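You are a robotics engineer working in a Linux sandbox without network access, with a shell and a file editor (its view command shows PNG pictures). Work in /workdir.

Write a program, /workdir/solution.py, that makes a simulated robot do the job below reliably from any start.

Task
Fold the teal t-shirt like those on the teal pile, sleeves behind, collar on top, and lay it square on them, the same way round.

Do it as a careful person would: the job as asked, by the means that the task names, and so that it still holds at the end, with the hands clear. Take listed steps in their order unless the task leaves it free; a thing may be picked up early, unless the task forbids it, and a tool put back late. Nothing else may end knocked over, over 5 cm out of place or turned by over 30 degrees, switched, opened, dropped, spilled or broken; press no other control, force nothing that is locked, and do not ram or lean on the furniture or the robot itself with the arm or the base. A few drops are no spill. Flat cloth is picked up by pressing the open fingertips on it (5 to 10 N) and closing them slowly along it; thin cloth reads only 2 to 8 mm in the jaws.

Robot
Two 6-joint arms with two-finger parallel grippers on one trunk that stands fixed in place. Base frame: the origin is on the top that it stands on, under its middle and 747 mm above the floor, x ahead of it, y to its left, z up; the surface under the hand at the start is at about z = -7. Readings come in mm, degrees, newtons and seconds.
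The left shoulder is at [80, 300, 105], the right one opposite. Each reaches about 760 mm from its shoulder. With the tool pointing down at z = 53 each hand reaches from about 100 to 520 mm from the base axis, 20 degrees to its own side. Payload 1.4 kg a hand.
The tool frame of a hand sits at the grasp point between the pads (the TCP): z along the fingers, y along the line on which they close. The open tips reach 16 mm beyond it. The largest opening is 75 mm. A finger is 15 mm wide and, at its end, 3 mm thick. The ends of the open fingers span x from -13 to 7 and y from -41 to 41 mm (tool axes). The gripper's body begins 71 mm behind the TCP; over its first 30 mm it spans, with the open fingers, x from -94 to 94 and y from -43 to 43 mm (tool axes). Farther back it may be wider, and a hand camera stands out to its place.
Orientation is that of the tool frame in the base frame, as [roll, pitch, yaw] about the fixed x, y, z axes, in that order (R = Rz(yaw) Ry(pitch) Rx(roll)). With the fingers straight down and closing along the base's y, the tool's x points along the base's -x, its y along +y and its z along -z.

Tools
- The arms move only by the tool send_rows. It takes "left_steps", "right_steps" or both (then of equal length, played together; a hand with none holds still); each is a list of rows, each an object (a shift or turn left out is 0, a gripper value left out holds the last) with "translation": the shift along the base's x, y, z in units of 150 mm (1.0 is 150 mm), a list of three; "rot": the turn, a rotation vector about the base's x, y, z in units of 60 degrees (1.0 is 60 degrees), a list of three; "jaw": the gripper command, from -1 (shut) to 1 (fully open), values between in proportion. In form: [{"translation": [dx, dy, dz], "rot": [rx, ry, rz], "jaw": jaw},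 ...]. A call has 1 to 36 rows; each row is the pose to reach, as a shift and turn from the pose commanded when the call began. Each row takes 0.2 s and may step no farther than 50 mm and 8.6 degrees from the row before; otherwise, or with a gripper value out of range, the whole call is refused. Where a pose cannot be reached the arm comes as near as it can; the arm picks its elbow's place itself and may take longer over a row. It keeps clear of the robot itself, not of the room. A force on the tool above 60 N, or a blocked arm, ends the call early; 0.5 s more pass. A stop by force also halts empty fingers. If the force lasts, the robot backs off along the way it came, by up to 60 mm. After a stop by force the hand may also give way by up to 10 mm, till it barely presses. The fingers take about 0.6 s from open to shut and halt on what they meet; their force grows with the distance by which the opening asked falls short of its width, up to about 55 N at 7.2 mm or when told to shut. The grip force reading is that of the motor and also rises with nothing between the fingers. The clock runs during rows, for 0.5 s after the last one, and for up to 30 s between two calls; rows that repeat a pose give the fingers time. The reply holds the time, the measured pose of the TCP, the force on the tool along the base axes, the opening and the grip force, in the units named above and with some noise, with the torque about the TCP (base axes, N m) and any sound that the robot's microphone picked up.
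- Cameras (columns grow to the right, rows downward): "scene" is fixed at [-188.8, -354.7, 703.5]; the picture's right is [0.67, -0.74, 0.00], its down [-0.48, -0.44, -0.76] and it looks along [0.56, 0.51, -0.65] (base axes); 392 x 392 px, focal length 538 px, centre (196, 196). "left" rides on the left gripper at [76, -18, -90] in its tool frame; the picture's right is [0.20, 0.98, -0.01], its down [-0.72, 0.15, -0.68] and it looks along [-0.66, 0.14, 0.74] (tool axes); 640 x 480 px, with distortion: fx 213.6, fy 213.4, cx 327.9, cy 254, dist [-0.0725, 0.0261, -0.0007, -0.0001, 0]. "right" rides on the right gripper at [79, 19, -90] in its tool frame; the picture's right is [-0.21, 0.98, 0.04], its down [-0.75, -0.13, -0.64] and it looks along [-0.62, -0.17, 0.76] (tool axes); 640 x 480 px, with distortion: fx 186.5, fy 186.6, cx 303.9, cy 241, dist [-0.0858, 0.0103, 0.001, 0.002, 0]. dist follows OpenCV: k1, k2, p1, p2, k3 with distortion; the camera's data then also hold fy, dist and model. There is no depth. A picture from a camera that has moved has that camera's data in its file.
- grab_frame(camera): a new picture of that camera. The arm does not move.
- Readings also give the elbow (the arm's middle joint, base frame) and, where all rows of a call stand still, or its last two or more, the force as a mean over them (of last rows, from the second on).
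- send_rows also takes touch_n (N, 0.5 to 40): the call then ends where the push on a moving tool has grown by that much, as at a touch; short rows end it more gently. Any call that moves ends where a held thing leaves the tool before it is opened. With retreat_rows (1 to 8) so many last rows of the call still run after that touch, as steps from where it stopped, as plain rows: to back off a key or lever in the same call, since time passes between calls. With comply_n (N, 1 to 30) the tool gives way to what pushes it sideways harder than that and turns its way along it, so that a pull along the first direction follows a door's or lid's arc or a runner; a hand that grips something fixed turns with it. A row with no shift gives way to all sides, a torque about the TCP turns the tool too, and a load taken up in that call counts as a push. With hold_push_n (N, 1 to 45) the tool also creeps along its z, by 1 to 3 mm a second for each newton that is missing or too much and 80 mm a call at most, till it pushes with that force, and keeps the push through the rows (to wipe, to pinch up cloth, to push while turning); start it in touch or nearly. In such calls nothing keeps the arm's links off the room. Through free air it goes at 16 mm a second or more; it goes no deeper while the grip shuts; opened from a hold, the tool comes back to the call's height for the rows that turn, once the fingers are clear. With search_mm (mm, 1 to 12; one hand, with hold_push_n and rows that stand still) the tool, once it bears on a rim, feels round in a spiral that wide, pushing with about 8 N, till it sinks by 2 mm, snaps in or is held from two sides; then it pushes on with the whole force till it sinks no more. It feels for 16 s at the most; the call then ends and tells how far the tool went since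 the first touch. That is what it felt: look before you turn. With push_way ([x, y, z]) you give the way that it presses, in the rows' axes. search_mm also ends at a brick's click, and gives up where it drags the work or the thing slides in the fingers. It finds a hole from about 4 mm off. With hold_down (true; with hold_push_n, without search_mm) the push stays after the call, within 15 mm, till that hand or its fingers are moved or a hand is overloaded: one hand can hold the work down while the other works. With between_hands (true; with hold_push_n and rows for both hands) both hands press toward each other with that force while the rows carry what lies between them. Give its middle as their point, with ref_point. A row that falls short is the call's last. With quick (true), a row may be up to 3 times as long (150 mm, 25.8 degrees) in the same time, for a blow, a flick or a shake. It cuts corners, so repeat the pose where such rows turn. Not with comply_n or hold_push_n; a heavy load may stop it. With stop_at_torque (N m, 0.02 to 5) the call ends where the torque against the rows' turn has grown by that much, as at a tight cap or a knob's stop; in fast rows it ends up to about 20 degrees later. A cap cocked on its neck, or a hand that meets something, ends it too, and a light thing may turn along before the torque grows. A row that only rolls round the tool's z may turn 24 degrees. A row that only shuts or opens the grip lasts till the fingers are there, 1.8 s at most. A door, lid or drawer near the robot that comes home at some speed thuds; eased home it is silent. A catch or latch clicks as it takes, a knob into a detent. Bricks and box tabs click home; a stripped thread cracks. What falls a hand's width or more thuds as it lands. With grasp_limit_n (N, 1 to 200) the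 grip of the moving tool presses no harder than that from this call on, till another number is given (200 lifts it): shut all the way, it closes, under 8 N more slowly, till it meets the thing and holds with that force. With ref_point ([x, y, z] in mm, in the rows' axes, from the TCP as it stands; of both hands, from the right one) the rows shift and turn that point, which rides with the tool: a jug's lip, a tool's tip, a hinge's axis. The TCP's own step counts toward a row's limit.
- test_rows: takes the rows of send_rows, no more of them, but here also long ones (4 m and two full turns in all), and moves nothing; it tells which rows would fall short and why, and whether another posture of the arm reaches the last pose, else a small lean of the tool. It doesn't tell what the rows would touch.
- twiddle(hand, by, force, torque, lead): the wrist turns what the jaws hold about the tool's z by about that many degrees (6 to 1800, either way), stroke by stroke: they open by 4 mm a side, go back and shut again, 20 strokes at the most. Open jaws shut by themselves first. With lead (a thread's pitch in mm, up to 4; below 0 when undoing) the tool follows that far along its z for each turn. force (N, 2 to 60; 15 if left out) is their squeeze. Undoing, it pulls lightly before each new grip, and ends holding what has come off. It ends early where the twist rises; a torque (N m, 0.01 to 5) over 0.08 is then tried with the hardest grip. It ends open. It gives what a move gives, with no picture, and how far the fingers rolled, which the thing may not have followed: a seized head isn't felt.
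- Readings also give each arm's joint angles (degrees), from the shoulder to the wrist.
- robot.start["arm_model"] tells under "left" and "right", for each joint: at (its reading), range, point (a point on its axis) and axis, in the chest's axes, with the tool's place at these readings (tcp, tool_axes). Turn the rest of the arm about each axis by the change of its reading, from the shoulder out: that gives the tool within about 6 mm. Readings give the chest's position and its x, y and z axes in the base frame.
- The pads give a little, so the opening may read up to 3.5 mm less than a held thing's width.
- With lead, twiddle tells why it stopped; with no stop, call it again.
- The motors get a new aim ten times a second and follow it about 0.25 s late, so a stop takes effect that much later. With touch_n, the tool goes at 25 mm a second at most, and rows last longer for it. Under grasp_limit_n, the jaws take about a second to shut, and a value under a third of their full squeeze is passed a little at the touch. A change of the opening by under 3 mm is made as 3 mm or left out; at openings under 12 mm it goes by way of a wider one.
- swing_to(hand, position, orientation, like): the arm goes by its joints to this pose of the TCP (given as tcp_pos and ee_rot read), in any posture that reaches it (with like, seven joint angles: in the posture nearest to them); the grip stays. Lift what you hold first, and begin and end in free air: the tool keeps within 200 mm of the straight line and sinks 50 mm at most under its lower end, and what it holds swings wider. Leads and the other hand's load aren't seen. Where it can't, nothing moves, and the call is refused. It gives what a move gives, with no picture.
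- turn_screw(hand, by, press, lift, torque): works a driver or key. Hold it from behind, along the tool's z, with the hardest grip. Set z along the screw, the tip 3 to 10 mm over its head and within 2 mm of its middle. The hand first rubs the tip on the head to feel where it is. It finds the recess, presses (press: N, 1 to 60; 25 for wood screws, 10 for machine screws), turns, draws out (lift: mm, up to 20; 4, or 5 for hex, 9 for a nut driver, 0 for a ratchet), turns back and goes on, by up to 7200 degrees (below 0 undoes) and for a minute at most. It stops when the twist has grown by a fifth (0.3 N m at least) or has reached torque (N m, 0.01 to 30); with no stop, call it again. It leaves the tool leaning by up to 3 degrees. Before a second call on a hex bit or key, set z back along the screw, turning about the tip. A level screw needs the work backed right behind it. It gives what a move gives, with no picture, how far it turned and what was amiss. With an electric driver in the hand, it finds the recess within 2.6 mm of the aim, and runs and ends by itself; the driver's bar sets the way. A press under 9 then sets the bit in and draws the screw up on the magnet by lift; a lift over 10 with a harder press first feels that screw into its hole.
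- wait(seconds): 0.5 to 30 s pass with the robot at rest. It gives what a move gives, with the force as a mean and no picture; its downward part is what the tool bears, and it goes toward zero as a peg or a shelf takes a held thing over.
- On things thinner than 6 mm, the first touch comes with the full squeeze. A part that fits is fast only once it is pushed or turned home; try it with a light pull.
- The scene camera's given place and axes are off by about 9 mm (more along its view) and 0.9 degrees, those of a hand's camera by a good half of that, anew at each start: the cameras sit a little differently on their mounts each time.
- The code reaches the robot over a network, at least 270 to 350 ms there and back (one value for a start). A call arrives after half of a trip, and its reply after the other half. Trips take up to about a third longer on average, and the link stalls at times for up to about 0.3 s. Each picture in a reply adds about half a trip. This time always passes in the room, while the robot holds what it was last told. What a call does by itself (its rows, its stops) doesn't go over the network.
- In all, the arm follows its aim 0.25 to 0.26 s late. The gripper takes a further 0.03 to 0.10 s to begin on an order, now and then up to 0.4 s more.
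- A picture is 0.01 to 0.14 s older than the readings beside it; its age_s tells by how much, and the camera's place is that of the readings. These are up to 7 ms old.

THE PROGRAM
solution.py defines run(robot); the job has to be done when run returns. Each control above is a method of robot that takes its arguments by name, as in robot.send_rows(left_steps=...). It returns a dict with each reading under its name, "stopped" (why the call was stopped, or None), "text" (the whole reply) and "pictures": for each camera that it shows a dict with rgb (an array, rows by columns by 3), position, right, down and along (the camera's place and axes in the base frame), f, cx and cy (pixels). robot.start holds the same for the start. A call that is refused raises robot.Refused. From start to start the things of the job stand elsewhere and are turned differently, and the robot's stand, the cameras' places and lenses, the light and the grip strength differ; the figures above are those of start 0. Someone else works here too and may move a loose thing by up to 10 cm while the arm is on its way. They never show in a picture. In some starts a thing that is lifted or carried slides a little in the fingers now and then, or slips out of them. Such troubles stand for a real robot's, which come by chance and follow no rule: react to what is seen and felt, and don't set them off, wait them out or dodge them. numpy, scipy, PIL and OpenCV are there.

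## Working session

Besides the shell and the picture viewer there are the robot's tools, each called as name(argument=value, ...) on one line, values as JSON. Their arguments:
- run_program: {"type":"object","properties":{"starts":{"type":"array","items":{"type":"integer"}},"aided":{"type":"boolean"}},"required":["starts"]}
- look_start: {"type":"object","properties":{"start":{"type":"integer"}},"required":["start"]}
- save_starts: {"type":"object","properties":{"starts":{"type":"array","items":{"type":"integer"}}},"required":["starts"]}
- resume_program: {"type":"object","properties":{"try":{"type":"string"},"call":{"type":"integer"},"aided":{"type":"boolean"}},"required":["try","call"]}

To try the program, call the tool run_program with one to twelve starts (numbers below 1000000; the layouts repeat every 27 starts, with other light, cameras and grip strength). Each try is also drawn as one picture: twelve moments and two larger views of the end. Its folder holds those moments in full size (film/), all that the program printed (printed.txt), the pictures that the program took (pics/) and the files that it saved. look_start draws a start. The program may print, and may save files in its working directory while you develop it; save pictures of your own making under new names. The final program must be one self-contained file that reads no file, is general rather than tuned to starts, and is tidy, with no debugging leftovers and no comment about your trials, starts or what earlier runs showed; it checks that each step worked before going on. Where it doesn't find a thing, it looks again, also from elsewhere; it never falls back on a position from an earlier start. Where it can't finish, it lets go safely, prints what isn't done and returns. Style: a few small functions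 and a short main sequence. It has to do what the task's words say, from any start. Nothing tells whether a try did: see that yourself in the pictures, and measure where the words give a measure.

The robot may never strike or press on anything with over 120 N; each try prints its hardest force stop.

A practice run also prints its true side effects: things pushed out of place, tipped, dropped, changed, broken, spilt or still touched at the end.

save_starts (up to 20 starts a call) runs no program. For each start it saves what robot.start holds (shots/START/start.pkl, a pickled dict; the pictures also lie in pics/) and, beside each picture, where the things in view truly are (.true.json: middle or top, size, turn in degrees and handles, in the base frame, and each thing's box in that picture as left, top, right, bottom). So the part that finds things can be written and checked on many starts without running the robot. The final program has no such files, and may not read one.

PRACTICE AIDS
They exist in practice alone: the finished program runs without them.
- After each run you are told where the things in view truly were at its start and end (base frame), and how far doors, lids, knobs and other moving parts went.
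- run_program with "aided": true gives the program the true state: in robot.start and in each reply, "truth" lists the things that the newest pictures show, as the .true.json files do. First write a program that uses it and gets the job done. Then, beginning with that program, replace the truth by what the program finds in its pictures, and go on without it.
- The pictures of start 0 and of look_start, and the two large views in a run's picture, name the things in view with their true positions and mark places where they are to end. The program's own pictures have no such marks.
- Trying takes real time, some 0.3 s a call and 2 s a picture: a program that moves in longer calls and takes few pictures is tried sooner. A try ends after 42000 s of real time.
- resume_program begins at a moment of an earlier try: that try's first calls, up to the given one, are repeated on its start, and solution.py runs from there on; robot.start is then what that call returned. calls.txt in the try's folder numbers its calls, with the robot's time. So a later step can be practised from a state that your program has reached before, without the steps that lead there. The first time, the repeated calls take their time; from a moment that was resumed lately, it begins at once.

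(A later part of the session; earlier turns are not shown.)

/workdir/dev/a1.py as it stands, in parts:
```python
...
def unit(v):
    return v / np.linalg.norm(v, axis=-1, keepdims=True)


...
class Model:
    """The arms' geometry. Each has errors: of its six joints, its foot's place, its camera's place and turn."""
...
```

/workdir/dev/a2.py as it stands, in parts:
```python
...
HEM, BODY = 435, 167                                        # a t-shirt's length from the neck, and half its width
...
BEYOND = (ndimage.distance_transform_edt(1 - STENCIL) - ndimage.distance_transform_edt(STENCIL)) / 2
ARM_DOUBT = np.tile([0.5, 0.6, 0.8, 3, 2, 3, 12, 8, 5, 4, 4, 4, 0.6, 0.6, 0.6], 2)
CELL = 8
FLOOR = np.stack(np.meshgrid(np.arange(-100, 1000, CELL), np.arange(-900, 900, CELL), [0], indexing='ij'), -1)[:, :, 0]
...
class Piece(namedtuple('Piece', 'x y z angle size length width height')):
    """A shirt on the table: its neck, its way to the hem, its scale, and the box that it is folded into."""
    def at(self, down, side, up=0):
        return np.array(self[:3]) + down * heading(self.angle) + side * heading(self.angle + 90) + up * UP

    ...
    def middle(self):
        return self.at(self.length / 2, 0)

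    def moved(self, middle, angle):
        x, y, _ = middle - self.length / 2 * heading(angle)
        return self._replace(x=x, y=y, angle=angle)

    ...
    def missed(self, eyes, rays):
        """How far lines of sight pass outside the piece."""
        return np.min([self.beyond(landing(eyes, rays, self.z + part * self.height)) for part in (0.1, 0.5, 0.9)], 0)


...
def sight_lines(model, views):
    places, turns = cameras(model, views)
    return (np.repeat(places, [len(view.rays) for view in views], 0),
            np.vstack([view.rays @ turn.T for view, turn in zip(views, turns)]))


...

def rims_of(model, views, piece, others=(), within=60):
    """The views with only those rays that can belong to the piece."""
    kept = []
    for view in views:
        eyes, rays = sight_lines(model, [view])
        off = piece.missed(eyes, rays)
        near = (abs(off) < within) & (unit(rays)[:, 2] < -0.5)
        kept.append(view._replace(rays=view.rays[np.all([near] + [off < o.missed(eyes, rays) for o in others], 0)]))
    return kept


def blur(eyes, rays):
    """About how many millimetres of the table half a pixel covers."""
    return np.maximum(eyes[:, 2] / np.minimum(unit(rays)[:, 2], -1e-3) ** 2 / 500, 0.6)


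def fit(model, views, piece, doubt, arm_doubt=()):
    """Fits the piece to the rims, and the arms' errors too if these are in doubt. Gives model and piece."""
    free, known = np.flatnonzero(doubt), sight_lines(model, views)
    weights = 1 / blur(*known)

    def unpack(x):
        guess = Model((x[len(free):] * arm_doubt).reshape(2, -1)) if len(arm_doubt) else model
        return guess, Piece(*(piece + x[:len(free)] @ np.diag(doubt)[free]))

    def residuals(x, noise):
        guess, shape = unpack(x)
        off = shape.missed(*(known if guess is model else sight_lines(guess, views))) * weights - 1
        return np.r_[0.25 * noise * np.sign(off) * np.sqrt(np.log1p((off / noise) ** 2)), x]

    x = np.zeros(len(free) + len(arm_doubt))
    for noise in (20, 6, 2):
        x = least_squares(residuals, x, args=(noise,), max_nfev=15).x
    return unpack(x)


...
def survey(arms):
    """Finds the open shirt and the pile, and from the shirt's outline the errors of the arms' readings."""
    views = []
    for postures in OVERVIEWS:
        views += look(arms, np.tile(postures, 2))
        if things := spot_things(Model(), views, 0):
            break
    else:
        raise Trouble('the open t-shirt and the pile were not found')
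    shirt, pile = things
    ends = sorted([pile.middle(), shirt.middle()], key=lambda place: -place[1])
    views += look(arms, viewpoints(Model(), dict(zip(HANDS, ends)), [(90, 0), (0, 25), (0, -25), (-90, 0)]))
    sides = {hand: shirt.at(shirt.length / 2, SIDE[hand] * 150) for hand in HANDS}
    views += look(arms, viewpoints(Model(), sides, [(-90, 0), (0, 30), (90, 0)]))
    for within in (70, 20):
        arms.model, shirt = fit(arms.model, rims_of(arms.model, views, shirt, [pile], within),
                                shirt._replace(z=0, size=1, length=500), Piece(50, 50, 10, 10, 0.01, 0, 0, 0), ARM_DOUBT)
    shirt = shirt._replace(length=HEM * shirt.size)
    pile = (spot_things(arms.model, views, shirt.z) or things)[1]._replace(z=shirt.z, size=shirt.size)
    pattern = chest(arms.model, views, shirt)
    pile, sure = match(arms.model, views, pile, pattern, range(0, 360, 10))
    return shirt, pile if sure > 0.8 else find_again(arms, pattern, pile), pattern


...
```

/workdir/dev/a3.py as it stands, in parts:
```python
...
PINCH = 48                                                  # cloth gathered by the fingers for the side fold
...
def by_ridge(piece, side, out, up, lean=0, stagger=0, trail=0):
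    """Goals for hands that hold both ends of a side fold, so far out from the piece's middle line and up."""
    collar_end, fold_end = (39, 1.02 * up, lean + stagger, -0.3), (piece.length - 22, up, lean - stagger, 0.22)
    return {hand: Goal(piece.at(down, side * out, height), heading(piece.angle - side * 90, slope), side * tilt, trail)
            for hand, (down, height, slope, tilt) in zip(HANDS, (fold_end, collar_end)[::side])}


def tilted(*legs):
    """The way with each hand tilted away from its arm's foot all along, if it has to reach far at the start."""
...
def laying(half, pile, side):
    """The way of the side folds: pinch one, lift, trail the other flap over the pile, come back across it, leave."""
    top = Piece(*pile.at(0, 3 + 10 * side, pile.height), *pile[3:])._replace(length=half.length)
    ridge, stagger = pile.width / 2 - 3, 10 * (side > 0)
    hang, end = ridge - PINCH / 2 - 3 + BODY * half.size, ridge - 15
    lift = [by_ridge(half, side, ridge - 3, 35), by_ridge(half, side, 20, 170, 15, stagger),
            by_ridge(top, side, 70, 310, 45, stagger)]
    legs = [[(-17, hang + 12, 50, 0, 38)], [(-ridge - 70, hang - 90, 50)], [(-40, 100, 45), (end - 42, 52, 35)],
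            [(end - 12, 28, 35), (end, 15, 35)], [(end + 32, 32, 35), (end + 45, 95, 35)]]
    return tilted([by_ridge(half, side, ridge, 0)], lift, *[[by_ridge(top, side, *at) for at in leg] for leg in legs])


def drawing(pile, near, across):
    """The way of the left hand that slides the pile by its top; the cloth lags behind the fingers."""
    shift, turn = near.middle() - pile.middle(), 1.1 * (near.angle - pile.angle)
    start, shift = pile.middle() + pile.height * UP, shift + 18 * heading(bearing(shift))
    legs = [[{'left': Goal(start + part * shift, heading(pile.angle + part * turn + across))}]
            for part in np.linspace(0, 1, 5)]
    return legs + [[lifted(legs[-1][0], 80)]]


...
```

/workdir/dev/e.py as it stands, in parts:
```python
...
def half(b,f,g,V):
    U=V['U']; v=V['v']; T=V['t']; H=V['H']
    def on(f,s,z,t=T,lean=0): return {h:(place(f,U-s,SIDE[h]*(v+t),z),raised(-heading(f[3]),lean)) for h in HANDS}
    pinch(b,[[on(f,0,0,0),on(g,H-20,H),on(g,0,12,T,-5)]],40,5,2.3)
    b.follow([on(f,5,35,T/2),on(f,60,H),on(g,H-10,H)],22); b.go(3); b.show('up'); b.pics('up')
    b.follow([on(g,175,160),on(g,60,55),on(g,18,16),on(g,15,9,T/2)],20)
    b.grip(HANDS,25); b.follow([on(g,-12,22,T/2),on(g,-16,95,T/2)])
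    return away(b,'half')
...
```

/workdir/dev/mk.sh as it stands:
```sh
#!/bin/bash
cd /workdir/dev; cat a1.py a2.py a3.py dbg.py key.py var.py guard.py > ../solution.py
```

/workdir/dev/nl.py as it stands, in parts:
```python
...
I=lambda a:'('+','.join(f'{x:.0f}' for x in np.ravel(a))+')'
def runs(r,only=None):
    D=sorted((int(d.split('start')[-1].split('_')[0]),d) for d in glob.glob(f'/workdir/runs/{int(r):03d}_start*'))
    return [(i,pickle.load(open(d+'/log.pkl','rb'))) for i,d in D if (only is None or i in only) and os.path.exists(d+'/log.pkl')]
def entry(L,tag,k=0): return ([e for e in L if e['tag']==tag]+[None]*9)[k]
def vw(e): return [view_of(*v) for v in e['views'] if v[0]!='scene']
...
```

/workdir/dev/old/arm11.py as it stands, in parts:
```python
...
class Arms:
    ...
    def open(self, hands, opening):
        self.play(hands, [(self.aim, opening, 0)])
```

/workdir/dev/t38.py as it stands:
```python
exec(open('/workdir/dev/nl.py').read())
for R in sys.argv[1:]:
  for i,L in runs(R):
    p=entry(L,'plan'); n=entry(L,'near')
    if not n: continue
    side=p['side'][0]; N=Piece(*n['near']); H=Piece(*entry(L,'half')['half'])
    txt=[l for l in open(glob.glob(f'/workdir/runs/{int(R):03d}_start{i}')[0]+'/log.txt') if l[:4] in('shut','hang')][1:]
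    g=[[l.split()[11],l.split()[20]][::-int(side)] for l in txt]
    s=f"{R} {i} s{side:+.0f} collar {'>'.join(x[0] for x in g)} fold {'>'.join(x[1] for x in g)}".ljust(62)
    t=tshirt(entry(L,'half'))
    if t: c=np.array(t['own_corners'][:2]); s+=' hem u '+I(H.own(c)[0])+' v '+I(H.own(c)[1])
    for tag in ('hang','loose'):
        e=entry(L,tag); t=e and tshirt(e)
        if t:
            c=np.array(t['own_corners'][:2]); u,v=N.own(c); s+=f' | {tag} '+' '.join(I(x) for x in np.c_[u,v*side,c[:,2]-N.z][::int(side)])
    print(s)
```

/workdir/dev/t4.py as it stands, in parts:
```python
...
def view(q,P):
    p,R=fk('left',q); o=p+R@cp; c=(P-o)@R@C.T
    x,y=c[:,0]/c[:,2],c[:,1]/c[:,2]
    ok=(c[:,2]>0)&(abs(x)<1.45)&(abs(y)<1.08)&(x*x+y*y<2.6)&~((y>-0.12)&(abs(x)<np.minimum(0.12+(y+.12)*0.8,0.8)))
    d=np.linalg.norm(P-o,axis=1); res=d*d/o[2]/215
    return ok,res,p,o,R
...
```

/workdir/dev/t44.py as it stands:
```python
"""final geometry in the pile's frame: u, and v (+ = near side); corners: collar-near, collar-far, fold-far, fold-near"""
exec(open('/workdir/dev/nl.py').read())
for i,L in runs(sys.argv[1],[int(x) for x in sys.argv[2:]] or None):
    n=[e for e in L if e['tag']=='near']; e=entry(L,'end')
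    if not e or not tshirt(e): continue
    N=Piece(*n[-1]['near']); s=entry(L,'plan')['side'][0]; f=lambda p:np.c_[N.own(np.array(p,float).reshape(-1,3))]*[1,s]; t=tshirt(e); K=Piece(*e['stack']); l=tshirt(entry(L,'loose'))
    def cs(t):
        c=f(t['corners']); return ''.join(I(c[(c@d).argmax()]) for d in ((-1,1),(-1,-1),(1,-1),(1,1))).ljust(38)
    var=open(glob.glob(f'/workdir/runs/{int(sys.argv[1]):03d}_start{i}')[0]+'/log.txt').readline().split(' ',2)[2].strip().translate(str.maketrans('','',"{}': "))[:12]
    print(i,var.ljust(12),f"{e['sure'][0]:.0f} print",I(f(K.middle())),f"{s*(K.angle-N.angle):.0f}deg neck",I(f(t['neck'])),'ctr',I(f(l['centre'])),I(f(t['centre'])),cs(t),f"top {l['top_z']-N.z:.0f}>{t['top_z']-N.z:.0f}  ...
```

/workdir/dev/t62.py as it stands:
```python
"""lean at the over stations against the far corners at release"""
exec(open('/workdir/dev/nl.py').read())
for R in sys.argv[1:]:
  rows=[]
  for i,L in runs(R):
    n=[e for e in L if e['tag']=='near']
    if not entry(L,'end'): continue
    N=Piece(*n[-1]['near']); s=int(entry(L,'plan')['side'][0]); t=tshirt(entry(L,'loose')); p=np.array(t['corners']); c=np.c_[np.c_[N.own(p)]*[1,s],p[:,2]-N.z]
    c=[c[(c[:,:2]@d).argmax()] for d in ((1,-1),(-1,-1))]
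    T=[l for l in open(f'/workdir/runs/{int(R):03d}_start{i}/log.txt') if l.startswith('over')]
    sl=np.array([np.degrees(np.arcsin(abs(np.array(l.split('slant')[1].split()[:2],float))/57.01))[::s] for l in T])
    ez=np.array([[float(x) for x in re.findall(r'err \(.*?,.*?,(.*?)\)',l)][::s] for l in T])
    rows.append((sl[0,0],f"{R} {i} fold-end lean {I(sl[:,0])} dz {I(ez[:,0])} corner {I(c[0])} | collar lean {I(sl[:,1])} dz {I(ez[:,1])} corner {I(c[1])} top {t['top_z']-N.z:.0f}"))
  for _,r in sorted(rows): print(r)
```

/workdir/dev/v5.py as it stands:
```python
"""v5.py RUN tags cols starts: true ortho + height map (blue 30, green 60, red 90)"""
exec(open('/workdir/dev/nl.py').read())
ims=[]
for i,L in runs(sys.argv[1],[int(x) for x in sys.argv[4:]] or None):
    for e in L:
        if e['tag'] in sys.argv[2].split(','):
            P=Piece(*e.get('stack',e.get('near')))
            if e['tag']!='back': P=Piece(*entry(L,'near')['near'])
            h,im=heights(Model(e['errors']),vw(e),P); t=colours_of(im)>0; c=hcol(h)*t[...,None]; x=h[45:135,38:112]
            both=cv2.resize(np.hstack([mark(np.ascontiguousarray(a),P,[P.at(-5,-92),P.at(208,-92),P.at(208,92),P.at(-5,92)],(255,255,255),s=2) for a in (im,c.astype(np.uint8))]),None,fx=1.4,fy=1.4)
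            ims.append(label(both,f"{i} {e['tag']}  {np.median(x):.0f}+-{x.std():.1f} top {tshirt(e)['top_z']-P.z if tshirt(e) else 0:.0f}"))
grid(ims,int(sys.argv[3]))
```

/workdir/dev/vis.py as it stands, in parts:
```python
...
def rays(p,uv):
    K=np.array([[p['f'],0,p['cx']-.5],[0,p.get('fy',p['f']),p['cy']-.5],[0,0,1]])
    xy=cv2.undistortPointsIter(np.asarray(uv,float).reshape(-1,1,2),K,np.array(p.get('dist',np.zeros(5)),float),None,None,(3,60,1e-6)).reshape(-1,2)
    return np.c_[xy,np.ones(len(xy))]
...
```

View /workdir/dev/m.png

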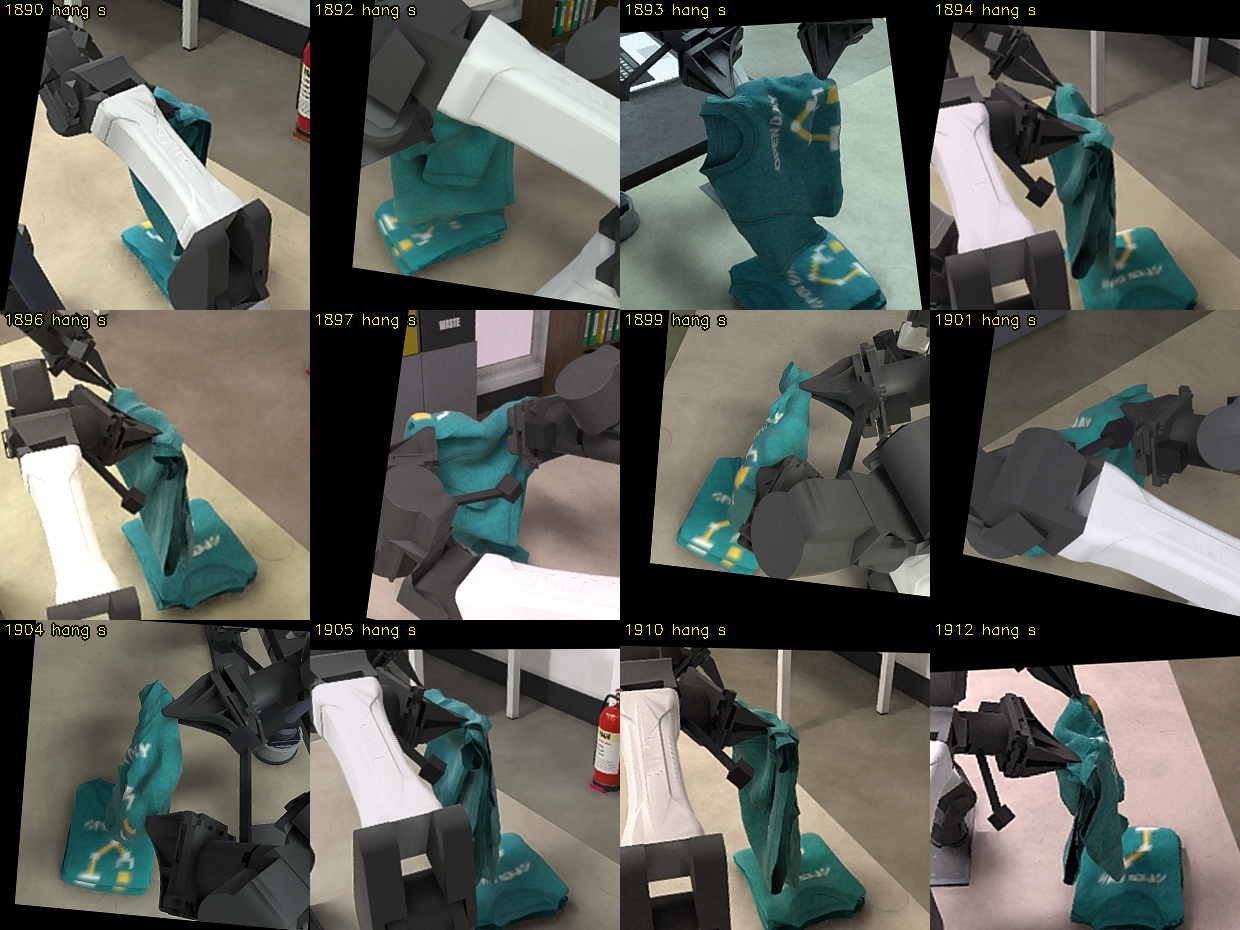

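```bash
cd /workdir/dev && cp a1.py old/a1_028.py && cp a2.py old/a2_028.py && cp a3.py old/a3_028.py && cat var.py guard.py key.py fk.sh && python3 - <<'E'
import re
s=open('a2.py').read()
s=s.replace("""    for within in (70, 20):
        arms.model, shirt = fit(arms.model, rims_of(arms.model, views, shirt, [pile], within),
                                shirt._replace(z=0, size=1, length=500), Piece(50, 50, 10, 10, 0.01, 0, 0, 0), ARM_DOUBT)
""","""    for within in (70, 20):
        rims = rims_of(arms.model, views, shirt, pile, within)
        arms.model, shirt = fit(arms.model, rims, shirt._replace(z=0, size=1, length=500))
""")
s=s.replace('''def fit(model, views, piece, doubt, arm_doubt=()):
    """Fits the piece to the rims, and the arms' errors too if these are in doubt. Gives model and piece."""
    free, known = np.flatnonzero(doubt), sight_lines(model, views)
    weights = 1 / blur(*known)

    def unpack(x):
        guess = Model((x[len(free):] * arm_doubt).reshape(2, -1)) if len(arm_doubt) else model
        return guess, Piece(*(piece + x[:len(free)] @ np.diag(doubt)[free]))

    def residuals(x, noise):
        guess, shape = unpack(x)
        off = shape.missed(*(known if guess is model else sight_lines(guess, views))) * weights - 1
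        return np.r_[0.25 * noise * np.sign(off) * np.sqrt(np.log1p((off / noise) ** 2)), x]

    x = np.zeros(len(free) + len(arm_doubt))
''','''def fit(model, views, shirt):
    """Fits the open shirt and the arms' errors to the rims. Gives model and shirt."""
    weights = 1 / blur(*sight_lines(model, views))

    def unpack(x):
        return Model(x[5:].reshape(2, -1) * ARM_DOUBT), Piece(*(shirt[:5] + x[:5] * SHIRT_DOUBT), *shirt[5:])

    def residuals(x, noise):
        guess, shape = unpack(x)
        off = shape.missed(*sight_lines(guess, views)) * weights - 1
        return np.r_[0.25 * noise * np.sign(off) * np.sqrt(np.log1p((off / noise) ** 2)), x]

    x = np.zeros(len(SHIRT_DOUBT) + 2 * len(ARM_DOUBT))
''')
s=s.replace("ARM_DOUBT = np.tile([0.5, 0.6, 0.8, 3, 2, 3, 12, 8, 5, 4, 4, 4, 0.6, 0.6, 0.6], 2)\n",
"ARM_DOUBT = [0.5, 0.6, 0.8, 3, 2, 3, 12, 8, 5, 4, 4, 4, 0.6, 0.6, 0.6]    # likely size of each of an arm's errors\nSHIRT_DOUBT = [50, 50, 10, 10, 0.01]                        # and of those of a shirt's rough place, turn and scale\n")
s=s.replace('''def rims_of(model, views, piece, others=(), within=60):
    """The views with only those rays that can belong to the piece."""''','''def rims_of(model, views, piece, other, within):
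    """The views with only those rays that can belong to the piece rather than to the other."""''')
s=s.replace('''        near = (abs(off) < within) & (unit(rays)[:, 2] < -0.5)
        kept.append(view._replace(rays=view.rays[np.all([near] + [off < o.missed(eyes, rays) for o in others], 0)]))
''','''        mine = (abs(off) < within) & (off < other.missed(eyes, rays)) & (unit(rays)[:, 2] < -0.5)
        kept.append(view._replace(rays=view.rays[mine]))
''')
open('a2.py','w').write(s)
s=open('a3.py').read()
print(s.count('fit('),s.count('rims_of'))
old=s[s.index("    top = Piece(*pile.at(0, 3 + 10 * side"):s.index("def drawing(")]
new='''    top = Piece(*pile.at(0, 3 + 15 * side, pile.height), *pile[3:])._replace(length=half.length)
    skewed = top.moved(top.middle(), top.angle - V['skew'] * side)  # the stiff fold end has to be drawn farther
    ridge, stagger = pile.width / 2 - 3, 10 * (side > 0)
    hang, end = ridge - PINCH / 2 - 3 + BODY * half.size, ridge - 15
    lift = [by_ridge(half, side, ridge - 3, 35), by_ridge(half, side, 20, 170, 15, stagger),
            by_ridge(top, side, 70, 310, 45, stagger)]
    across = [[by_ridge(skewed, side, *at)] for at in [(-17, hang + 12, 50, 0, 38), (-ridge - 70, hang - 90, 50)]]
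    back = [[(-40, 100, 45), (end - 42, 52, 35)], [(end - 12, 28, 35), (end, 15, 35)],
            [(end + 32, 32, 35), (end + 45, 95, 35)]]
    return tilted([by_ridge(half, side, ridge, 0)], lift, *across,
                  *[[by_ridge(top, side, *at) for at in leg] for leg in back])


'''
open('a3.py','w').write(s.replace(old,new))
E
diff old/a2_028.py a2.py | head -70
```

```text
VARIANTS={}; V={}
_run=run
def run(robot):
    import traceback
    try:
        if 'truth' in robot.start: k=layout(robot); V.update(VARIANTS.get(k,{})); log('variant',k,VARIANTS.get(k))
        _run(Spy(robot))
    except Exception: log('!!CRASH',traceback.format_exc()); keep('crash'); print('crash')
def layout(robot):
    K={(320, -64): 0, (385, 326): 0, (379, 332): 0, (304, -23): 1, (396, 403): 1, (391, 409): 1, (339, -9): 2, (429, 329): 2, (423, 336): 2, (359, 56): 3, (427, 486): 3, (419, 488): 3, (314, -7): 4, (325, 417): 4, (319, 423): 4, (296, 12): 5, (593, 205): 5, (593, 213): 5, (316, 39): 6, (374, 467): 6, (367, 472): 6, (301, -50): 7, (405, 359): 7, (398, 363): 7, (317, 21): 8, (435, 399): 8, (429, 405): 8, (392, -12): 9, (366, 433): 9, (357, 432): 9, (323, -27): 10, (398, 432): 10, (394, 439): 10, (323, -125): 11, (425, 239): 11, (418, 244): 11, (345, -71): 12, (404, 330): 12, (397, 334): 12, (301, -10): 13, (401, 341): 13, (395, 347): 13, (357, 45): 14, (394, 459): 14, (386, 462): 14, (299, -16): 15, (400, 391): 15, (392, 394): 15, (482, -331): 16, (261, 41): 16, (253, 39): 16, (301, -37): 17, (469, 267): 17, (463, 273): 17, (360, 69): 18, (472, 353): 18, (466, 358): 18, (327, -19): 19, (372, 412): 19, (375, 420): 19, (291, 18): 20, (344, 430): 20, (338, 435): 20, (289, -34): 21, (386, 398): 21, (378, 401): 21, (317, 49): 22, (332, 425): 22, (326, 431): 22, (324, -53): 23, (459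, 393): 23, (454, 400): 23, (320, -9): 24, (413, 352): 24, (406, 356): 24, (303, 36): 25, (374, 369): 25, (366, 373): 25, (284, -21): 26, (416, 434): 26, (408, 431): 26}
    return min((np.linalg.norm(np.subtract(c,t['centre'][:2])),i) for c,i in K.items() for t in robot.start['truth'])[1]
PILES={0: (379.0, 332.0, 33.0, -4.6), 1: (391.0, 409.0, 39.0, -11.1), 2: (423.0, 336.0, 33.0, -6.1), 3: (419.0, 488.0, 39.0, 25.5), 4: (319.0, 423.0, 36.0, -4.6), 5: (593.0, 213.0, 38.0, -50.6), 6: (367.0, 472.0, 33.0, 5.3), 7: (398.0, 363.0, 40.0, 13.7), 8: (429.0, 405.0, 34.0, 2.8), 9: (357.0, 432.0, 36.0, 48.3), 10: (394.0, 439.0, 37.0, -14.3), 11: (418.0, 244.0, 39.0, 8.3), 12: (397.0, 334.0, 35.0, 12.8), 13: (395.0, 347.0, 38.0, -2.2), 14: (386.0, 462.0, 33.0, 23.0), 15: (392.0, 394.0, 34.0, 16.2), 16: (253.0, 39.0, 34.0, 55.7), 17: (463.0, 273.0, 38.0, -2.7), 18: (466.0, 358.0, 36.0, 2.4), 19: (375.0, 420.0, 38.0, -70.3), 20: (338.0, 435.0, 38.0, 4.6), 21: (378.0, 401.0, 34.0, 20.1), 22: (326.0, 431.0, 33.0, -3.1), 23: (454.0, 400.0, 34.0, -11.4), 24: (406.0, 356.0, 31.0, 9.0), 25: (366.0, 373.0, 35.0, 14.6), 26: (408.0, 431.0, 37.0, 64.5)}
#!/bin/bash
cd /workdir/dev; ./mk.sh; export OMP_NUM_THREADS=1 OPENBLAS_NUM_THREADS=1; A=("$@"); n=$(( (${#A[@]}+1)/2 ))
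python3 fake.py ${A[@]:0:$n} > /tmp/a 2>&1 & python3 fake.py ${A[@]:$n} > /tmp/b 2>&1; wait; cat /tmp/a /tmp/b
0 0
11c11,12
< ARM_DOUBT = np.tile([0.5, 0.6, 0.8, 3, 2, 3, 12, 8, 5, 4, 4, 4, 0.6, 0.6, 0.6], 2)
---
> ARM_DOUBT = [0.5, 0.6, 0.8, 3, 2, 3, 12, 8, 5, 4, 4, 4, 0.6, 0.6, 0.6]    # likely size of each of an arm's errors
> SHIRT_DOUBT = [50, 50, 10, 10, 0.01]                        # and of those of a shirt's rough place, turn and scale
188,189c189,190
< def rims_of(model, views, piece, others=(), within=60):
<     """The views with only those rays that can belong to the piece."""
---
> def rims_of(model, views, piece, other, within):
>     """The views with only those rays that can belong to the piece rather than to the other."""
194,195c195,196
<         near = (abs(off) < within) & (unit(rays)[:, 2] < -0.5)
<         kept.append(view._replace(rays=view.rays[np.all([near] + [off < o.missed(eyes, rays) for o in others], 0)]))
---
>         mine = (abs(off) < within) & (off < other.missed(eyes, rays)) & (unit(rays)[:, 2] < -0.5)
>         kept.append(view._replace(rays=view.rays[mine]))
204,207c205,207
< def fit(model, views, piece, doubt, arm_doubt=()):
<     """Fits the piece to the rims, and the arms' errors too if these are in doubt. Gives model and piece."""
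<     free, known = np.flatnonzero(doubt), sight_lines(model, views)
<     weights = 1 / blur(*known)
---
> def fit(model, views, shirt):
>     """Fits the open shirt and the arms' errors to the rims. Gives model and shirt."""
>     weights = 1 / blur(*sight_lines(model, views))
210,211c210
<         guess = Model((x[len(free):] * arm_doubt).reshape(2, -1)) if len(arm_doubt) else model
<         return guess, Piece(*(piece + x[:len(free)] @ np.diag(doubt)[free]))
---
>         return Model(x[5:].reshape(2, -1) * ARM_DOUBT), Piece(*(shirt[:5] + x[:5] * SHIRT_DOUBT), *shirt[5:])
215c214
<         off = shape.missed(*(known if guess is model else sight_lines(guess, views))) * weights - 1
---
>         off = shape.missed(*sight_lines(guess, views)) * weights - 1
218c217
<     x = np.zeros(len(free) + len(arm_doubt))
---
>     x = np.zeros(len(SHIRT_DOUBT) + 2 * len(ARM_DOUBT))
269,270c268,269
<         arms.model, shirt = fit(arms.model, rims_of(arms.model, views, shirt, [pile], within),
<                                 shirt._replace(z=0, size=1, length=500), Piece(50, 50, 10, 10, 0.01, 0, 0, 0), ARM_DOUBT)
---
>         rims = rims_of(arms.model, views, shirt, pile, within)
>         arms.model, shirt = fit(arms.model, rims, shirt._replace(z=0, size=1, length=500))
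```

```bash
cd /workdir/dev && export OMP_NUM_THREADS=1 && cat > var.py <<'E'
VARIANTS={k:{'skew':6} for k in (0,3,6,11,15,5)}; V={'skew':3}
E
cat > t64.py <<'E'
"""replay survey on logged views"""
exec(open('/workdir/dev/nl.py').read())
for i,L in runs(sys.argv[1],[int(x) for x in sys.argv[2:]]):
    e=entry(L,'plan'); W=vw(e)
    def look(arms,postures):
        n=2*len(list(postures)); out=W[:n]; del W[:n]; return out
    class A: model=Model()
    s,p,_=survey(A); print(i,I(s),I(e['shirt']),I(p),I(e['pile']),abs(np.array(list(A.model.errors.values()))-e['errors']).max())
E
python3 t64.py 28 1893 & python3 t64.py 28 1912; wait; ./fk.sh 3 5 16 19 2>&1 | cut -c1-200 | tail -30
```

```text
1912 (107,10,-3,10,1,437,600,2) (107,10,-3,10,1,437,600,2) (217,431,-3,-2,1,212,184,33) (217,431,-3,-2,1,212,184,33) 0.0
1893 (161,18,-2,11,1,439,600,2) (161,18,-2,11,1,439,600,2) (335,445,-2,26,1,212,184,36) (335,445,-2,26,1,212,184,36) 0.0
3 sim 268 cpu 29 (426,491,26) (370,180,80) (390,-135,42) 1 (0,36,51) (14,16,1,2,9,8) 143s:PILE-6l4 144s:PILE-12l4 149s:PILE-9l4
5 sim 268 cpu 16 (598,207,-51) (370,180,-51) (390,-105,-42) -1 (0,42,143) (7,35,1,9,9,35) 106s:PILE-11l4
16 sim 198 cpu 12 (258,46,56) (258,46,56) (450,-240,56) 1 (29,22,50) (11,66,48,1,1,55) 57s:35floor0.5 102s:53floor0.4
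19 sim 264 cpu 33 (378,412,-70) (395,180,-70) (390,-135,-28) -1 (0,54,93) (8,4,1,2,2,2)
```

```bash
cd /workdir/dev && ./mk.sh
```

```text
(no output)
```

run_program(starts=[1917,1920,1921,1922,1923,1926,1928,1931,1932,1933,1936,1939], aided=true)

```text
start 1917: the program ran to its end; ended at 334 s after 135 calls; force stops 0; side effects: none; picture: runs/029_start1917/film.png
truly, at the start (base frame, mm): teal t-shirt middle [320.0, -64.0, -5.0], its own corners (two of the hem, then the upper outer ends) [[555.0, -226.0, -6.0], [548.0, 107.0, -5.0], [201.0, 186.0, -5.0], [210.0, -318.0, -5.0]], the middle of its top edge [117.0, -68.0, -6.0], 100% lying open; folded teal t-shirt middle [379.0, 332.0, 22.0]; folded teal t-shirt middle [385.0, 326.0, 2.0]
truly, at the end (base frame, mm): teal t-shirt middle [405.0, 339.0, 32.0], its own corners (two of the hem, then the upper outer ends) [[319.0, 329.0, 26.0], [295.0, 343.0, 26.0], [399.0, 288.0, 37.0], [377.0, 347.0, 22.0]], the middle of its top edge [291.0, 335.0, 31.0], 28% lying open; folded teal t-shirt middle [395.0, 341.0, 14.0]; folded teal t-shirt middle [402.0, 338.0, -1.0]

start 1920: the program ran to its end; ended at 352 s after 136 calls; force stops 0; side effects: none; picture: runs/029_start1920/film.png
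truly, at the start (base frame, mm): teal t-shirt middle [359.0, 56.0, 1.0], its own corners (two of the hem, then the upper outer ends) [[618.0, -64.0, 1.0], [556.0, 263.0, 1.0], [200.0, 283.0, 2.0], [294.0, -213.0, 2.0]], the middle of its top edge [160.0, 18.0, 1.0], 100% lying open; folded teal t-shirt middle [419.0, 488.0, 29.0]; folded teal t-shirt middle [427.0, 486.0, 9.0]
truly, at the end (base frame, mm): teal t-shirt middle [441.0, 485.0, 38.0], its own corners (two of the hem, then the upper outer ends) [[367.0, 403.0, 30.0], [331.0, 453.0, 33.0], [447.0, 426.0, 41.0], [393.0, 482.0, 28.0]], the middle of its top edge [341.0, 446.0, 38.0], 29% lying open; folded teal t-shirt middle [432.0, 491.0, 20.0]; folded teal t-shirt middle [441.0, 489.0, 6.0]

start 1921: the program ran to its end; ended at 311 s after 124 calls; force stops 0; side effects: none; picture: runs/029_start1921/film.png
truly, at the start (base frame, mm): teal t-shirt middle [314.0, -7.0, -2.0], its own corners (two of the hem, then the upper outer ends) [[561.0, -150.0, -3.0], [528.0, 181.0, -2.0], [176.0, 232.0, -2.0], [225.0, -270.0, -2.0]], the middle of its top edge [112.0, -27.0, -3.0], 100% lying open; folded teal t-shirt middle [319.0, 423.0, 25.0]; folded teal t-shirt middle [325.0, 417.0, 5.0]
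truly, at the end (base frame, mm): teal t-shirt middle [308.0, 419.0, 37.0], its own corners (two of the hem, then the upper outer ends) [[206.0, 399.0, 31.0], [249.0, 447.0, 38.0], [289.0, 369.0, 47.0], [281.0, 375.0, 25.0]], the middle of its top edge [200.0, 420.0, 37.0], 27% lying open; folded teal t-shirt middle [304.0, 423.0, 17.0]; folded teal t-shirt middle [312.0, 419.0, 3.0]

start 1922: the program ran to its end; ended at 293 s after 124 calls; force stops 0; side effects: none; picture: runs/029_start1922/film.png
truly, at the start (base frame, mm): teal t-shirt middle [296.0, 12.0, 1.0], its own corners (two of the hem, then the upper outer ends) [[388.0, -260.0, 0.0], [364.0, 16.0, 14.0], [365.0, 281.0, -1.0], [59.0, -120.0, 0.0]], the middle of its top edge [142.0, 134.0, 0.0], 96% lying open; folded teal t-shirt middle [593.0, 213.0, 28.0]; folded teal t-shirt middle [593.0, 205.0, 8.0]
truly, at the end (base frame, mm): teal t-shirt middle [589.0, 201.0, 37.0], its own corners (two of the hem, then the upper outer ends) [[502.0, 259.0, 33.0], [526.0, 247.0, 30.0], [544.0, 175.0, 28.0], [595.0, 257.0, 37.0]], the middle of its top edge [504.0, 274.0, 37.0], 26% lying open; folded teal t-shirt middle [593.0, 209.0, 19.0]; folded teal t-shirt middle [595.0, 201.0, 5.0]

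start 1923: the program ran to its end; ended at 336 s after 136 calls; force stops 0; side effects: none; picture: runs/029_start1923/film.png
truly, at the start (base frame, mm): teal t-shirt middle [316.0, 39.0, -6.0], its own corners (two of the hem, then the upper outer ends) [[586.0, -54.0, -6.0], [490.0, 265.0, -6.0], [134.0, 248.0, -5.0], [279.0, -235.0, -5.0]], the middle of its top edge [122.0, -19.0, -6.0], 100% lying open; folded teal t-shirt middle [367.0, 472.0, 22.0]; folded teal t-shirt middle [374.0, 467.0, 2.0]
truly, at the end (base frame, mm): teal t-shirt middle [375.0, 476.0, 33.0], its own corners (two of the hem, then the upper outer ends) [[291.0, 476.0, 24.0], [292.0, 502.0, 37.0], [376.0, 420.0, 41.0], [325.0, 462.0, 23.0]], the middle of its top edge [264.0, 465.0, 34.0], 28% lying open; folded teal t-shirt middle [373.0, 475.0, 14.0]; folded teal t-shirt middle [380.0, 473.0, -1.0]

start 1926: the program ran to its end; ended at 307 s after 125 calls; force stops 0; side effects: none; picture: runs/029_start1926/film.png
truly, at the start (base frame, mm): teal t-shirt middle [392.0, -12.0, -2.0], its own corners (two of the hem, then the upper outer ends) [[638.0, -156.0, -2.0], [607.0, 175.0, -2.0], [254.0, 229.0, -1.0], [301.0, -273.0, -1.0]], the middle of its top edge [190.0, -30.0, -2.0], 100% lying open; folded teal t-shirt middle [357.0, 432.0, 26.0]; folded teal t-shirt middle [366.0, 433.0, 6.0]
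truly, at the end (base frame, mm): teal t-shirt middle [360.0, 448.0, 36.0], its own corners (two of the hem, then the upper outer ends) [[304.0, 394.0, 28.0], [277.0, 375.0, 31.0], [392.0, 402.0, 42.0], [326.0, 430.0, 26.0]], the middle of its top edge [283.0, 366.0, 36.0], 28% lying open; folded teal t-shirt middle [353.0, 442.0, 17.0]; folded teal t-shirt middle [361.0, 445.0, 3.0]

start 1928: the program ran to its end; ended at 294 s after 124 calls; force stops 0; side effects: none; picture: runs/029_start1928/film.png
truly, at the start (base frame, mm): teal t-shirt middle [323.0, -125.0, 1.0], its own corners (two of the hem, then the upper outer ends) [[561.0, -282.0, 0.0], [548.0, 51.0, 1.0], [200.0, 123.0, 1.0], [218.0, -381.0, 1.0]], the middle of its top edge [121.0, -132.0, 0.0], 100% lying open; folded teal t-shirt middle [418.0, 244.0, 28.0]; folded teal t-shirt middle [425.0, 239.0, 8.0]
truly, at the end (base frame, mm): teal t-shirt middle [441.0, 234.0, 38.0], its own corners (two of the hem, then the upper outer ends) [[369.0, 220.0, 29.0], [335.0, 210.0, 33.0], [447.0, 176.0, 36.0], [431.0, 228.0, 34.0]], the middle of its top edge [330.0, 210.0, 40.0], 28% lying open; folded teal t-shirt middle [426.0, 238.0, 20.0]; folded teal t-shirt middle [435.0, 236.0, 5.0]

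start 1931: the program ran to its end; ended at 312 s after 124 calls; force stops 0; side effects: none; picture: runs/029_start1931/film.png
truly, at the start (base frame, mm): teal t-shirt middle [357.0, 45.0, -5.0], its own corners (two of the hem, then the upper outer ends) [[615.0, -77.0, -6.0], [555.0, 251.0, -5.0], [199.0, 272.0, -5.0], [291.0, -224.0, -5.0]], the middle of its top edge [158.0, 8.0, -6.0], 100% lying open; folded teal t-shirt middle [386.0, 462.0, 23.0]; folded teal t-shirt middle [394.0, 459.0, 3.0]
truly, at the end (base frame, mm): teal t-shirt middle [415.0, 445.0, 32.0], its own corners (two of the hem, then the upper outer ends) [[354.0, 423.0, 23.0], [315.0, 432.0, 27.0], [397.0, 385.0, 36.0], [377.0, 464.0, 23.0]], the middle of its top edge [301.0, 418.0, 33.0], 28% lying open; folded teal t-shirt middle [395.0, 451.0, 14.0]; folded teal t-shirt middle [403.0, 449.0, 0.0]

start 1932: the program ran to its end; ended at 299 s after 124 calls; force stops 0; side effects: none; picture: runs/029_start1932/film.png
truly, at the start (base frame, mm): teal t-shirt middle [299.0, -16.0, -5.0], its own corners (two of the hem, then the upper outer ends) [[546.0, -158.0, -5.0], [512.0, 173.0, -5.0], [159.0, 223.0, -4.0], [211.0, -279.0, -4.0]], the middle of its top edge [97.0, -37.0, -5.0], 100% lying open; folded teal t-shirt middle [392.0, 394.0, 23.0]; folded teal t-shirt middle [400.0, 391.0, 3.0]
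truly, at the end (base frame, mm): teal t-shirt middle [407.0, 378.0, 33.0], its own corners (two of the hem, then the upper outer ends) [[321.0, 375.0, 26.0], [300.0, 390.0, 24.0], [402.0, 319.0, 31.0], [384.0, 402.0, 22.0]], the middle of its top edge [299.0, 371.0, 32.0], 28% lying open; folded teal t-shirt middle [401.0, 379.0, 14.0]; folded teal t-shirt middle [408.0, 374.0, 0.0]

start 1933: the program ran to its end; ended at 246 s after 104 calls; force stops 0; side effects: none; picture: runs/029_start1933/film.png
truly, at the start (base frame, mm): teal t-shirt middle [482.0, -331.0, -4.0], its own corners (two of the hem, then the upper outer ends) [[746.0, -223.0, -5.0], [464.0, -47.0, -4.0], [208.0, -294.0, -3.0], [635.0, -562.0, -4.0]], the middle of its top edge [375.0, -503.0, -5.0], 100% lying open; folded teal t-shirt middle [253.0, 39.0, 23.0]; folded teal t-shirt middle [261.0, 41.0, 3.0]
truly, at the end (base frame, mm): teal t-shirt middle [259.0, 51.0, 31.0], its own corners (two of the hem, then the upper outer ends) [[204.0, -26.0, 29.0], [184.0, -39.0, 29.0], [294.0, -1.0, 32.0], [239.0, 66.0, 21.0]], the middle of its top edge [195.0, -35.0, 37.0], 28% lying open; folded teal t-shirt middle [252.0, 40.0, 15.0]; folded teal t-shirt middle [260.0, 41.0, 1.0]

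start 1936: the program ran to its end; ended at 297 s after 123 calls; force stops 0; side effects: none; picture: runs/029_start1936/film.png
truly, at the start (base frame, mm): teal t-shirt middle [327.0, -19.0, 0.0], its own corners (two of the hem, then the upper outer ends) [[558.0, -187.0, 0.0], [560.0, 146.0, 0.0], [214.0, 234.0, 1.0], [211.0, -270.0, 1.0]], the middle of its top edge [125.0, -18.0, 0.0], 100% lying open; folded teal t-shirt middle [375.0, 420.0, 28.0]; folded teal t-shirt middle [372.0, 412.0, 8.0]
truly, at the end (base frame, mm): teal t-shirt middle [363.0, 399.0, 36.0], its own corners (two of the hem, then the upper outer ends) [[278.0, 476.0, 33.0], [320.0, 472.0, 29.0], [333.0, 387.0, 27.0], [380.0, 454.0, 38.0]], the middle of its top edge [289.0, 481.0, 38.0], 29% lying open; folded teal t-shirt middle [367.0, 405.0, 19.0]; folded teal t-shirt middle [364.0, 399.0, 5.0]

start 1939: the program ran to its end; ended at 329 s after 136 calls; force stops 0; side effects: none; picture: runs/029_start1939/film.png
truly, at the start (base frame, mm): teal t-shirt middle [317.0, 49.0, -5.0], its own corners (two of the hem, then the upper outer ends) [[575.0, -73.0, -5.0], [515.0, 254.0, -5.0], [159.0, 277.0, -4.0], [249.0, -219.0, -4.0]], the middle of its top edge [117.0, 13.0, -5.0], 100% lying open; folded teal t-shirt middle [326.0, 431.0, 23.0]; folded teal t-shirt middle [332.0, 425.0, 3.0]
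truly, at the end (base frame, mm): teal t-shirt middle [341.0, 419.0, 33.0], its own corners (two of the hem, then the upper outer ends) [[256.0, 429.0, 24.0], [244.0, 449.0, 24.0], [324.0, 368.0, 36.0], [292.0, 418.0, 30.0]], the middle of its top edge [233.0, 448.0, 31.0], 28% lying open; folded teal t-shirt middle [342.0, 432.0, 14.0]; folded teal t-shirt middle [349.0, 428.0, 0.0]
```

```bash
cd /workdir/dev && export OMP_NUM_THREADS=1 && (python3 v5.py 29 end 3 & python3 t44.py 29; python3 t60.py 29; python3 t62.py 29; python3 t38.py 29; wait)
```

```text
1917 skew6        96 print (107,12) -0deg neck (1,16) ctr (114,8) (114,3) (5,95)(10,-73)(195,-98)(215,89)        top 80>60 z 39 open 0.29 pile (105,5) hems (29,6)(6,25)(101,-46)(88,15)
1920 skew6        98 print (108,8) -0deg neck (0,18) ctr (106,9) (107,4) (-4,96)(5,-94)(195,-75)(210,91)        top 78>61 z 41 open 0.29 pile (103,13) hems (0,-35)(-6,32)(84,-51)(64,24)
1921 None         95 print (111,11) 1deg neck (6,14) ctr (112,12) (113,6) (6,90)(6,-74)(212,-63)(217,97)         top 78>60 z 38 open 0.27 pile (109,11) hems (10,-10)(56,39)(90,-42)(82,-39)
1922 skew6        97 print (99,6) -4deg neck (-11,18) ctr (101,15) (101,11) (-11,99)(-10,-71)(195,-84)(193,97)     top 80>57 z 39 open 0.28 pile (98,-0) hems (-6,35)(24,22)(87,63)(67,-34)
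1923 skew6        97 print (102,21) -0deg neck (-3,11) ctr (106,2) (107,-1) (-5,78)(5,-74)(210,-68)(200,91)        top 85>61 z 37 open 0.28 pile (105,-2) hems (27,18)(32,41)(96,-56)(57,-3)
1926 None         95 print (111,14) 2deg neck (6,10) ctr (118,8) (118,4) (4,90)(13,-64)(199,-93)(213,92)        top 86>63 z 38 open 0.28 pile (108,6) hems (40,11)(8,20)(103,-50)(82,17)
1928 skew6        96 print (108,7) -0deg neck (-5,14) ctr (107,4) (108,-4) (2,92)(2,-84)(201,-99)(205,82)         top 78>59 z 39 open 0.28 pile (95,5) hems (36,10)(-1,11)(92,-60)(97,-5)
1931 None         96 print (108,9) 4deg neck (4,7) ctr (118,-0) (118,-7) (8,93)(24,-95)(218,-85)(204,90)        top 76>61 z 38 open 0.28 pile (102,3) hems (53,-8)(20,15)(82,-59)(90,22)
1932 skew6        98 print (110,13) 1deg neck (2,14) ctr (108,11) (109,5) (-16,83)(0,-75)(208,-74)(203,92)       top 80>59 z 40 open 0.28 pile (102,6) hems (23,13)(4,32)(95,-53)(89,32)
1933 None         98 print (116,9) 3deg neck (7,10) ctr (112,9) (114,3) (-9,85)(-4,-70)(209,-86)(204,94)       top 87>55 z 38 open 0.28 pile (101,3) hems (19,8)(-2,17)(89,-54)(116,28)
1936 None         97 print (101,9) -0deg neck (-3,13) ctr (106,2) (107,-1) (-5,91)(-5,-76)(195,-98)(210,83)       top 85>61 z 37 open 0.29 pile (104,-8) hems (-5,25)(21,-7)(100,31)(71,-46)
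1939 None         97 print (102,10) -3deg neck (-6,11) ctr (107,-0) (106,-7) (-4,83)(4,-94)(200,-95)(207,81)        top 75>58 z 40 open 0.28 pile (107,2) hems (17,-10)(4,14)(92,-59)(58,-14)
1917 stack (-20,220,-110,104) (240,214) fill 0.86 -2deg pile (-42,224,-94,96) 0.81 diff (22,-4,-16,8) size (-26,24)
1920 stack (-20,224,-112,104) (244,216) fill 0.87 1deg pile (-42,226,-92,140) 0.71 diff (22,-2,-20,-36) size (-24,-16)
1921 stack (-20,222,-104,104) (242,208) fill 0.83 -2deg pile (-10,226,-98,104) 0.84 diff (-10,-4,-6,0) size (6,6)
1922 stack (-20,224,-98,104) (244,202) fill 0.88 -2deg pile (-6,236,-110,84) 0.85 diff (-14,-12,12,20) size (2,8)
1923 stack (-26,216,-100,106) (242,206) fill 0.87 -2deg pile (-42,224,-102,134) 0.66 diff (16,-8,2,-28) size (-24,-30)
1926 stack (-14,222,-106,102) (236,208) fill 0.88 1deg pile (-42,222,-90,98) 0.86 diff (28,0,-16,4) size (-28,20)
1928 stack (-14,220,-104,96) (234,200) fill 0.90 -2deg pile (-42,224,-90,96) 0.77 diff (28,-4,-14,0) size (-32,14)
1931 stack (-14,226,-106,98) (240,204) fill 0.91 0deg pile (-42,224,-100,100) 0.85 diff (28,2,-6,-2) size (-26,4)
1932 stack (-18,220,-98,106) (238,204) fill 0.85 2deg pile (-42,224,-98,144) 0.66 diff (24,-4,0,-38) size (-28,-38)
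1933 stack (-14,234,-102,104) (248,206) fill 0.85 2deg 
1936 stack (-20,226,-110,104) (246,214) fill 0.85 -2deg pile (-8,264,-110,142) 0.70 diff (-12,-38,0,-38) size (-26,-38)
1939 stack (-26,220,-106,102) (246,208) fill 0.89 0deg pile (-42,226,-98,130) 0.73 diff (16,-6,-8,-28) size (-22,-20)
29 1921 fold-end lean (38,39) dz (-3,2) corner (211,-54,63) | collar lean (57,61) dz (1,9) corner (1,-70,43) top 78
29 1939 fold-end lean (39,39) dz (-4,4) corner (201,-84,55) | collar lean (58,61) dz (-1,9) corner (4,-83,42) top 75
29 1923 fold-end lean (40,39) dz (-4,4) corner (185,-84,63) | collar lean (62,61) dz (-1,2) corner (-2,-64,46) top 85
29 1920 fold-end lean (40,39) dz (-1,0) corner (184,-81,55) | collar lean (59,61) dz (14,-3) corner (1,-87,42) top 78
29 1932 fold-end lean (41,39) dz (-2,4) corner (207,-64,64) | collar lean (59,62) dz (1,-2) corner (-2,-69,43) top 80
29 1931 fold-end lean (42,39) dz (-1,4) corner (219,-77,61) | collar lean (60,62) dz (5,-4) corner (21,-87,47) top 76
29 1922 fold-end lean (42,56) dz (1,9) corner (196,-75,58) | collar lean (59,72) dz (1,-6) corner (-11,-64,57) top 80
29 1926 fold-end lean (42,39) dz (-2,2) corner (202,-83,63) | collar lean (61,61) dz (4,-1) corner (11,-62,47) top 86
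29 1917 fold-end lean (45,39) dz (-2,0) corner (199,-91,60) | collar lean (65,61) dz (9,-9) corner (6,-60,49) top 80
29 1928 fold-end lean (46,40) dz (-6,6) corner (202,-89,59) | collar lean (68,61) dz (2,-12) corner (1,-69,55) top 78
29 1933 fold-end lean (48,50) dz (-1,0) corner (208,-72,72) | collar lean (24,50) dz (1,-0) corner (-4,-67,43) top 87
29 1936 fold-end lean (58,63) dz (-5,3) corner (192,-92,71) | collar lean (39,40) dz (-3,-0) corner (-7,-75,47) top 85
29 1917 s+1 collar 5.9>5.0 fold 6.2>4.7                        hem u (11,9) v (-162,163) | hang (38,111,107) (21,87,283) | loose (27,12,37) (3,31,41)
29 1920 s+1 collar 5.3>4.5 fold 6.7>5.9                        hem u (1,-2) v (-162,163) | hang (18,115,108) (9,103,291) | loose (-3,-28,38) (-5,34,40)
29 1921 s+1 collar 4.5>4.0 fold 6.5>6.0                        hem u (-1,51) v (-150,137) | hang (21,112,114) (68,75,300) | loose (7,-4,39) (53,42,46)
29 1922 s-1 collar 8.3>4.8 fold 4.1>3.7                        hem u (-7,5) v (-162,149) | hang (11,100,106) (8,77,282) | loose (25,26,37) (-5,36,40)
29 1923 s+1 collar 4.8>4.3 fold 6.1>4.5                        hem u (12,38) v (-170,104) | hang (-4,99,114) (38,66,322) | loose (25,22,34) (32,42,44)
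29 1926 s+1 collar 5.5>5.1 fold 6.3>5.0                        hem u (19,8) v (-167,158) | hang (18,101,119) (17,89,292) | loose (38,15,35) (8,23,39)
29 1928 s+1 collar 5.2>4.8 fold 4.8>3.7                        hem u (3,9) v (-160,156) | hang (10,85,118) (15,93,292) | loose (36,16,34) (-1,17,40)
29 1931 s+1 collar 4.4>3.9 fold 6.8>4.7                        hem u (19,10) v (-167,154) | hang (60,132,114) (24,88,289) | loose (52,-3,29) (19,21,37)
29 1932 s+1 collar 6.0>4.6 fold 6.2>5.1                        hem u (3,9) v (-168,135) | hang (7,99,109) (22,90,310) | loose (24,19,35) (3,44,36)
29 1933 s+1 collar 5.0>4.3 fold 5.0>4.5                        hem u (-7,-1) v (-158,151) | hang (12,109,96) (0,109,288) | loose (19,12,41) (-2,21,42)
29 1936 s-1 collar 6.3>4.8 fold 5.5>5.0                        hem u (-4,-3) v (-163,164) | hang (20,118,109) (-2,95,280) | loose (19,-5,41) (-7,26,40)
29 1939 s+1 collar 6.2>4.6 fold 4.5>4.2                        hem u (17,4) v (-175,140) | hang (22,114,105) (15,99,294) | loose (16,-8,41) (1,21,41)
```

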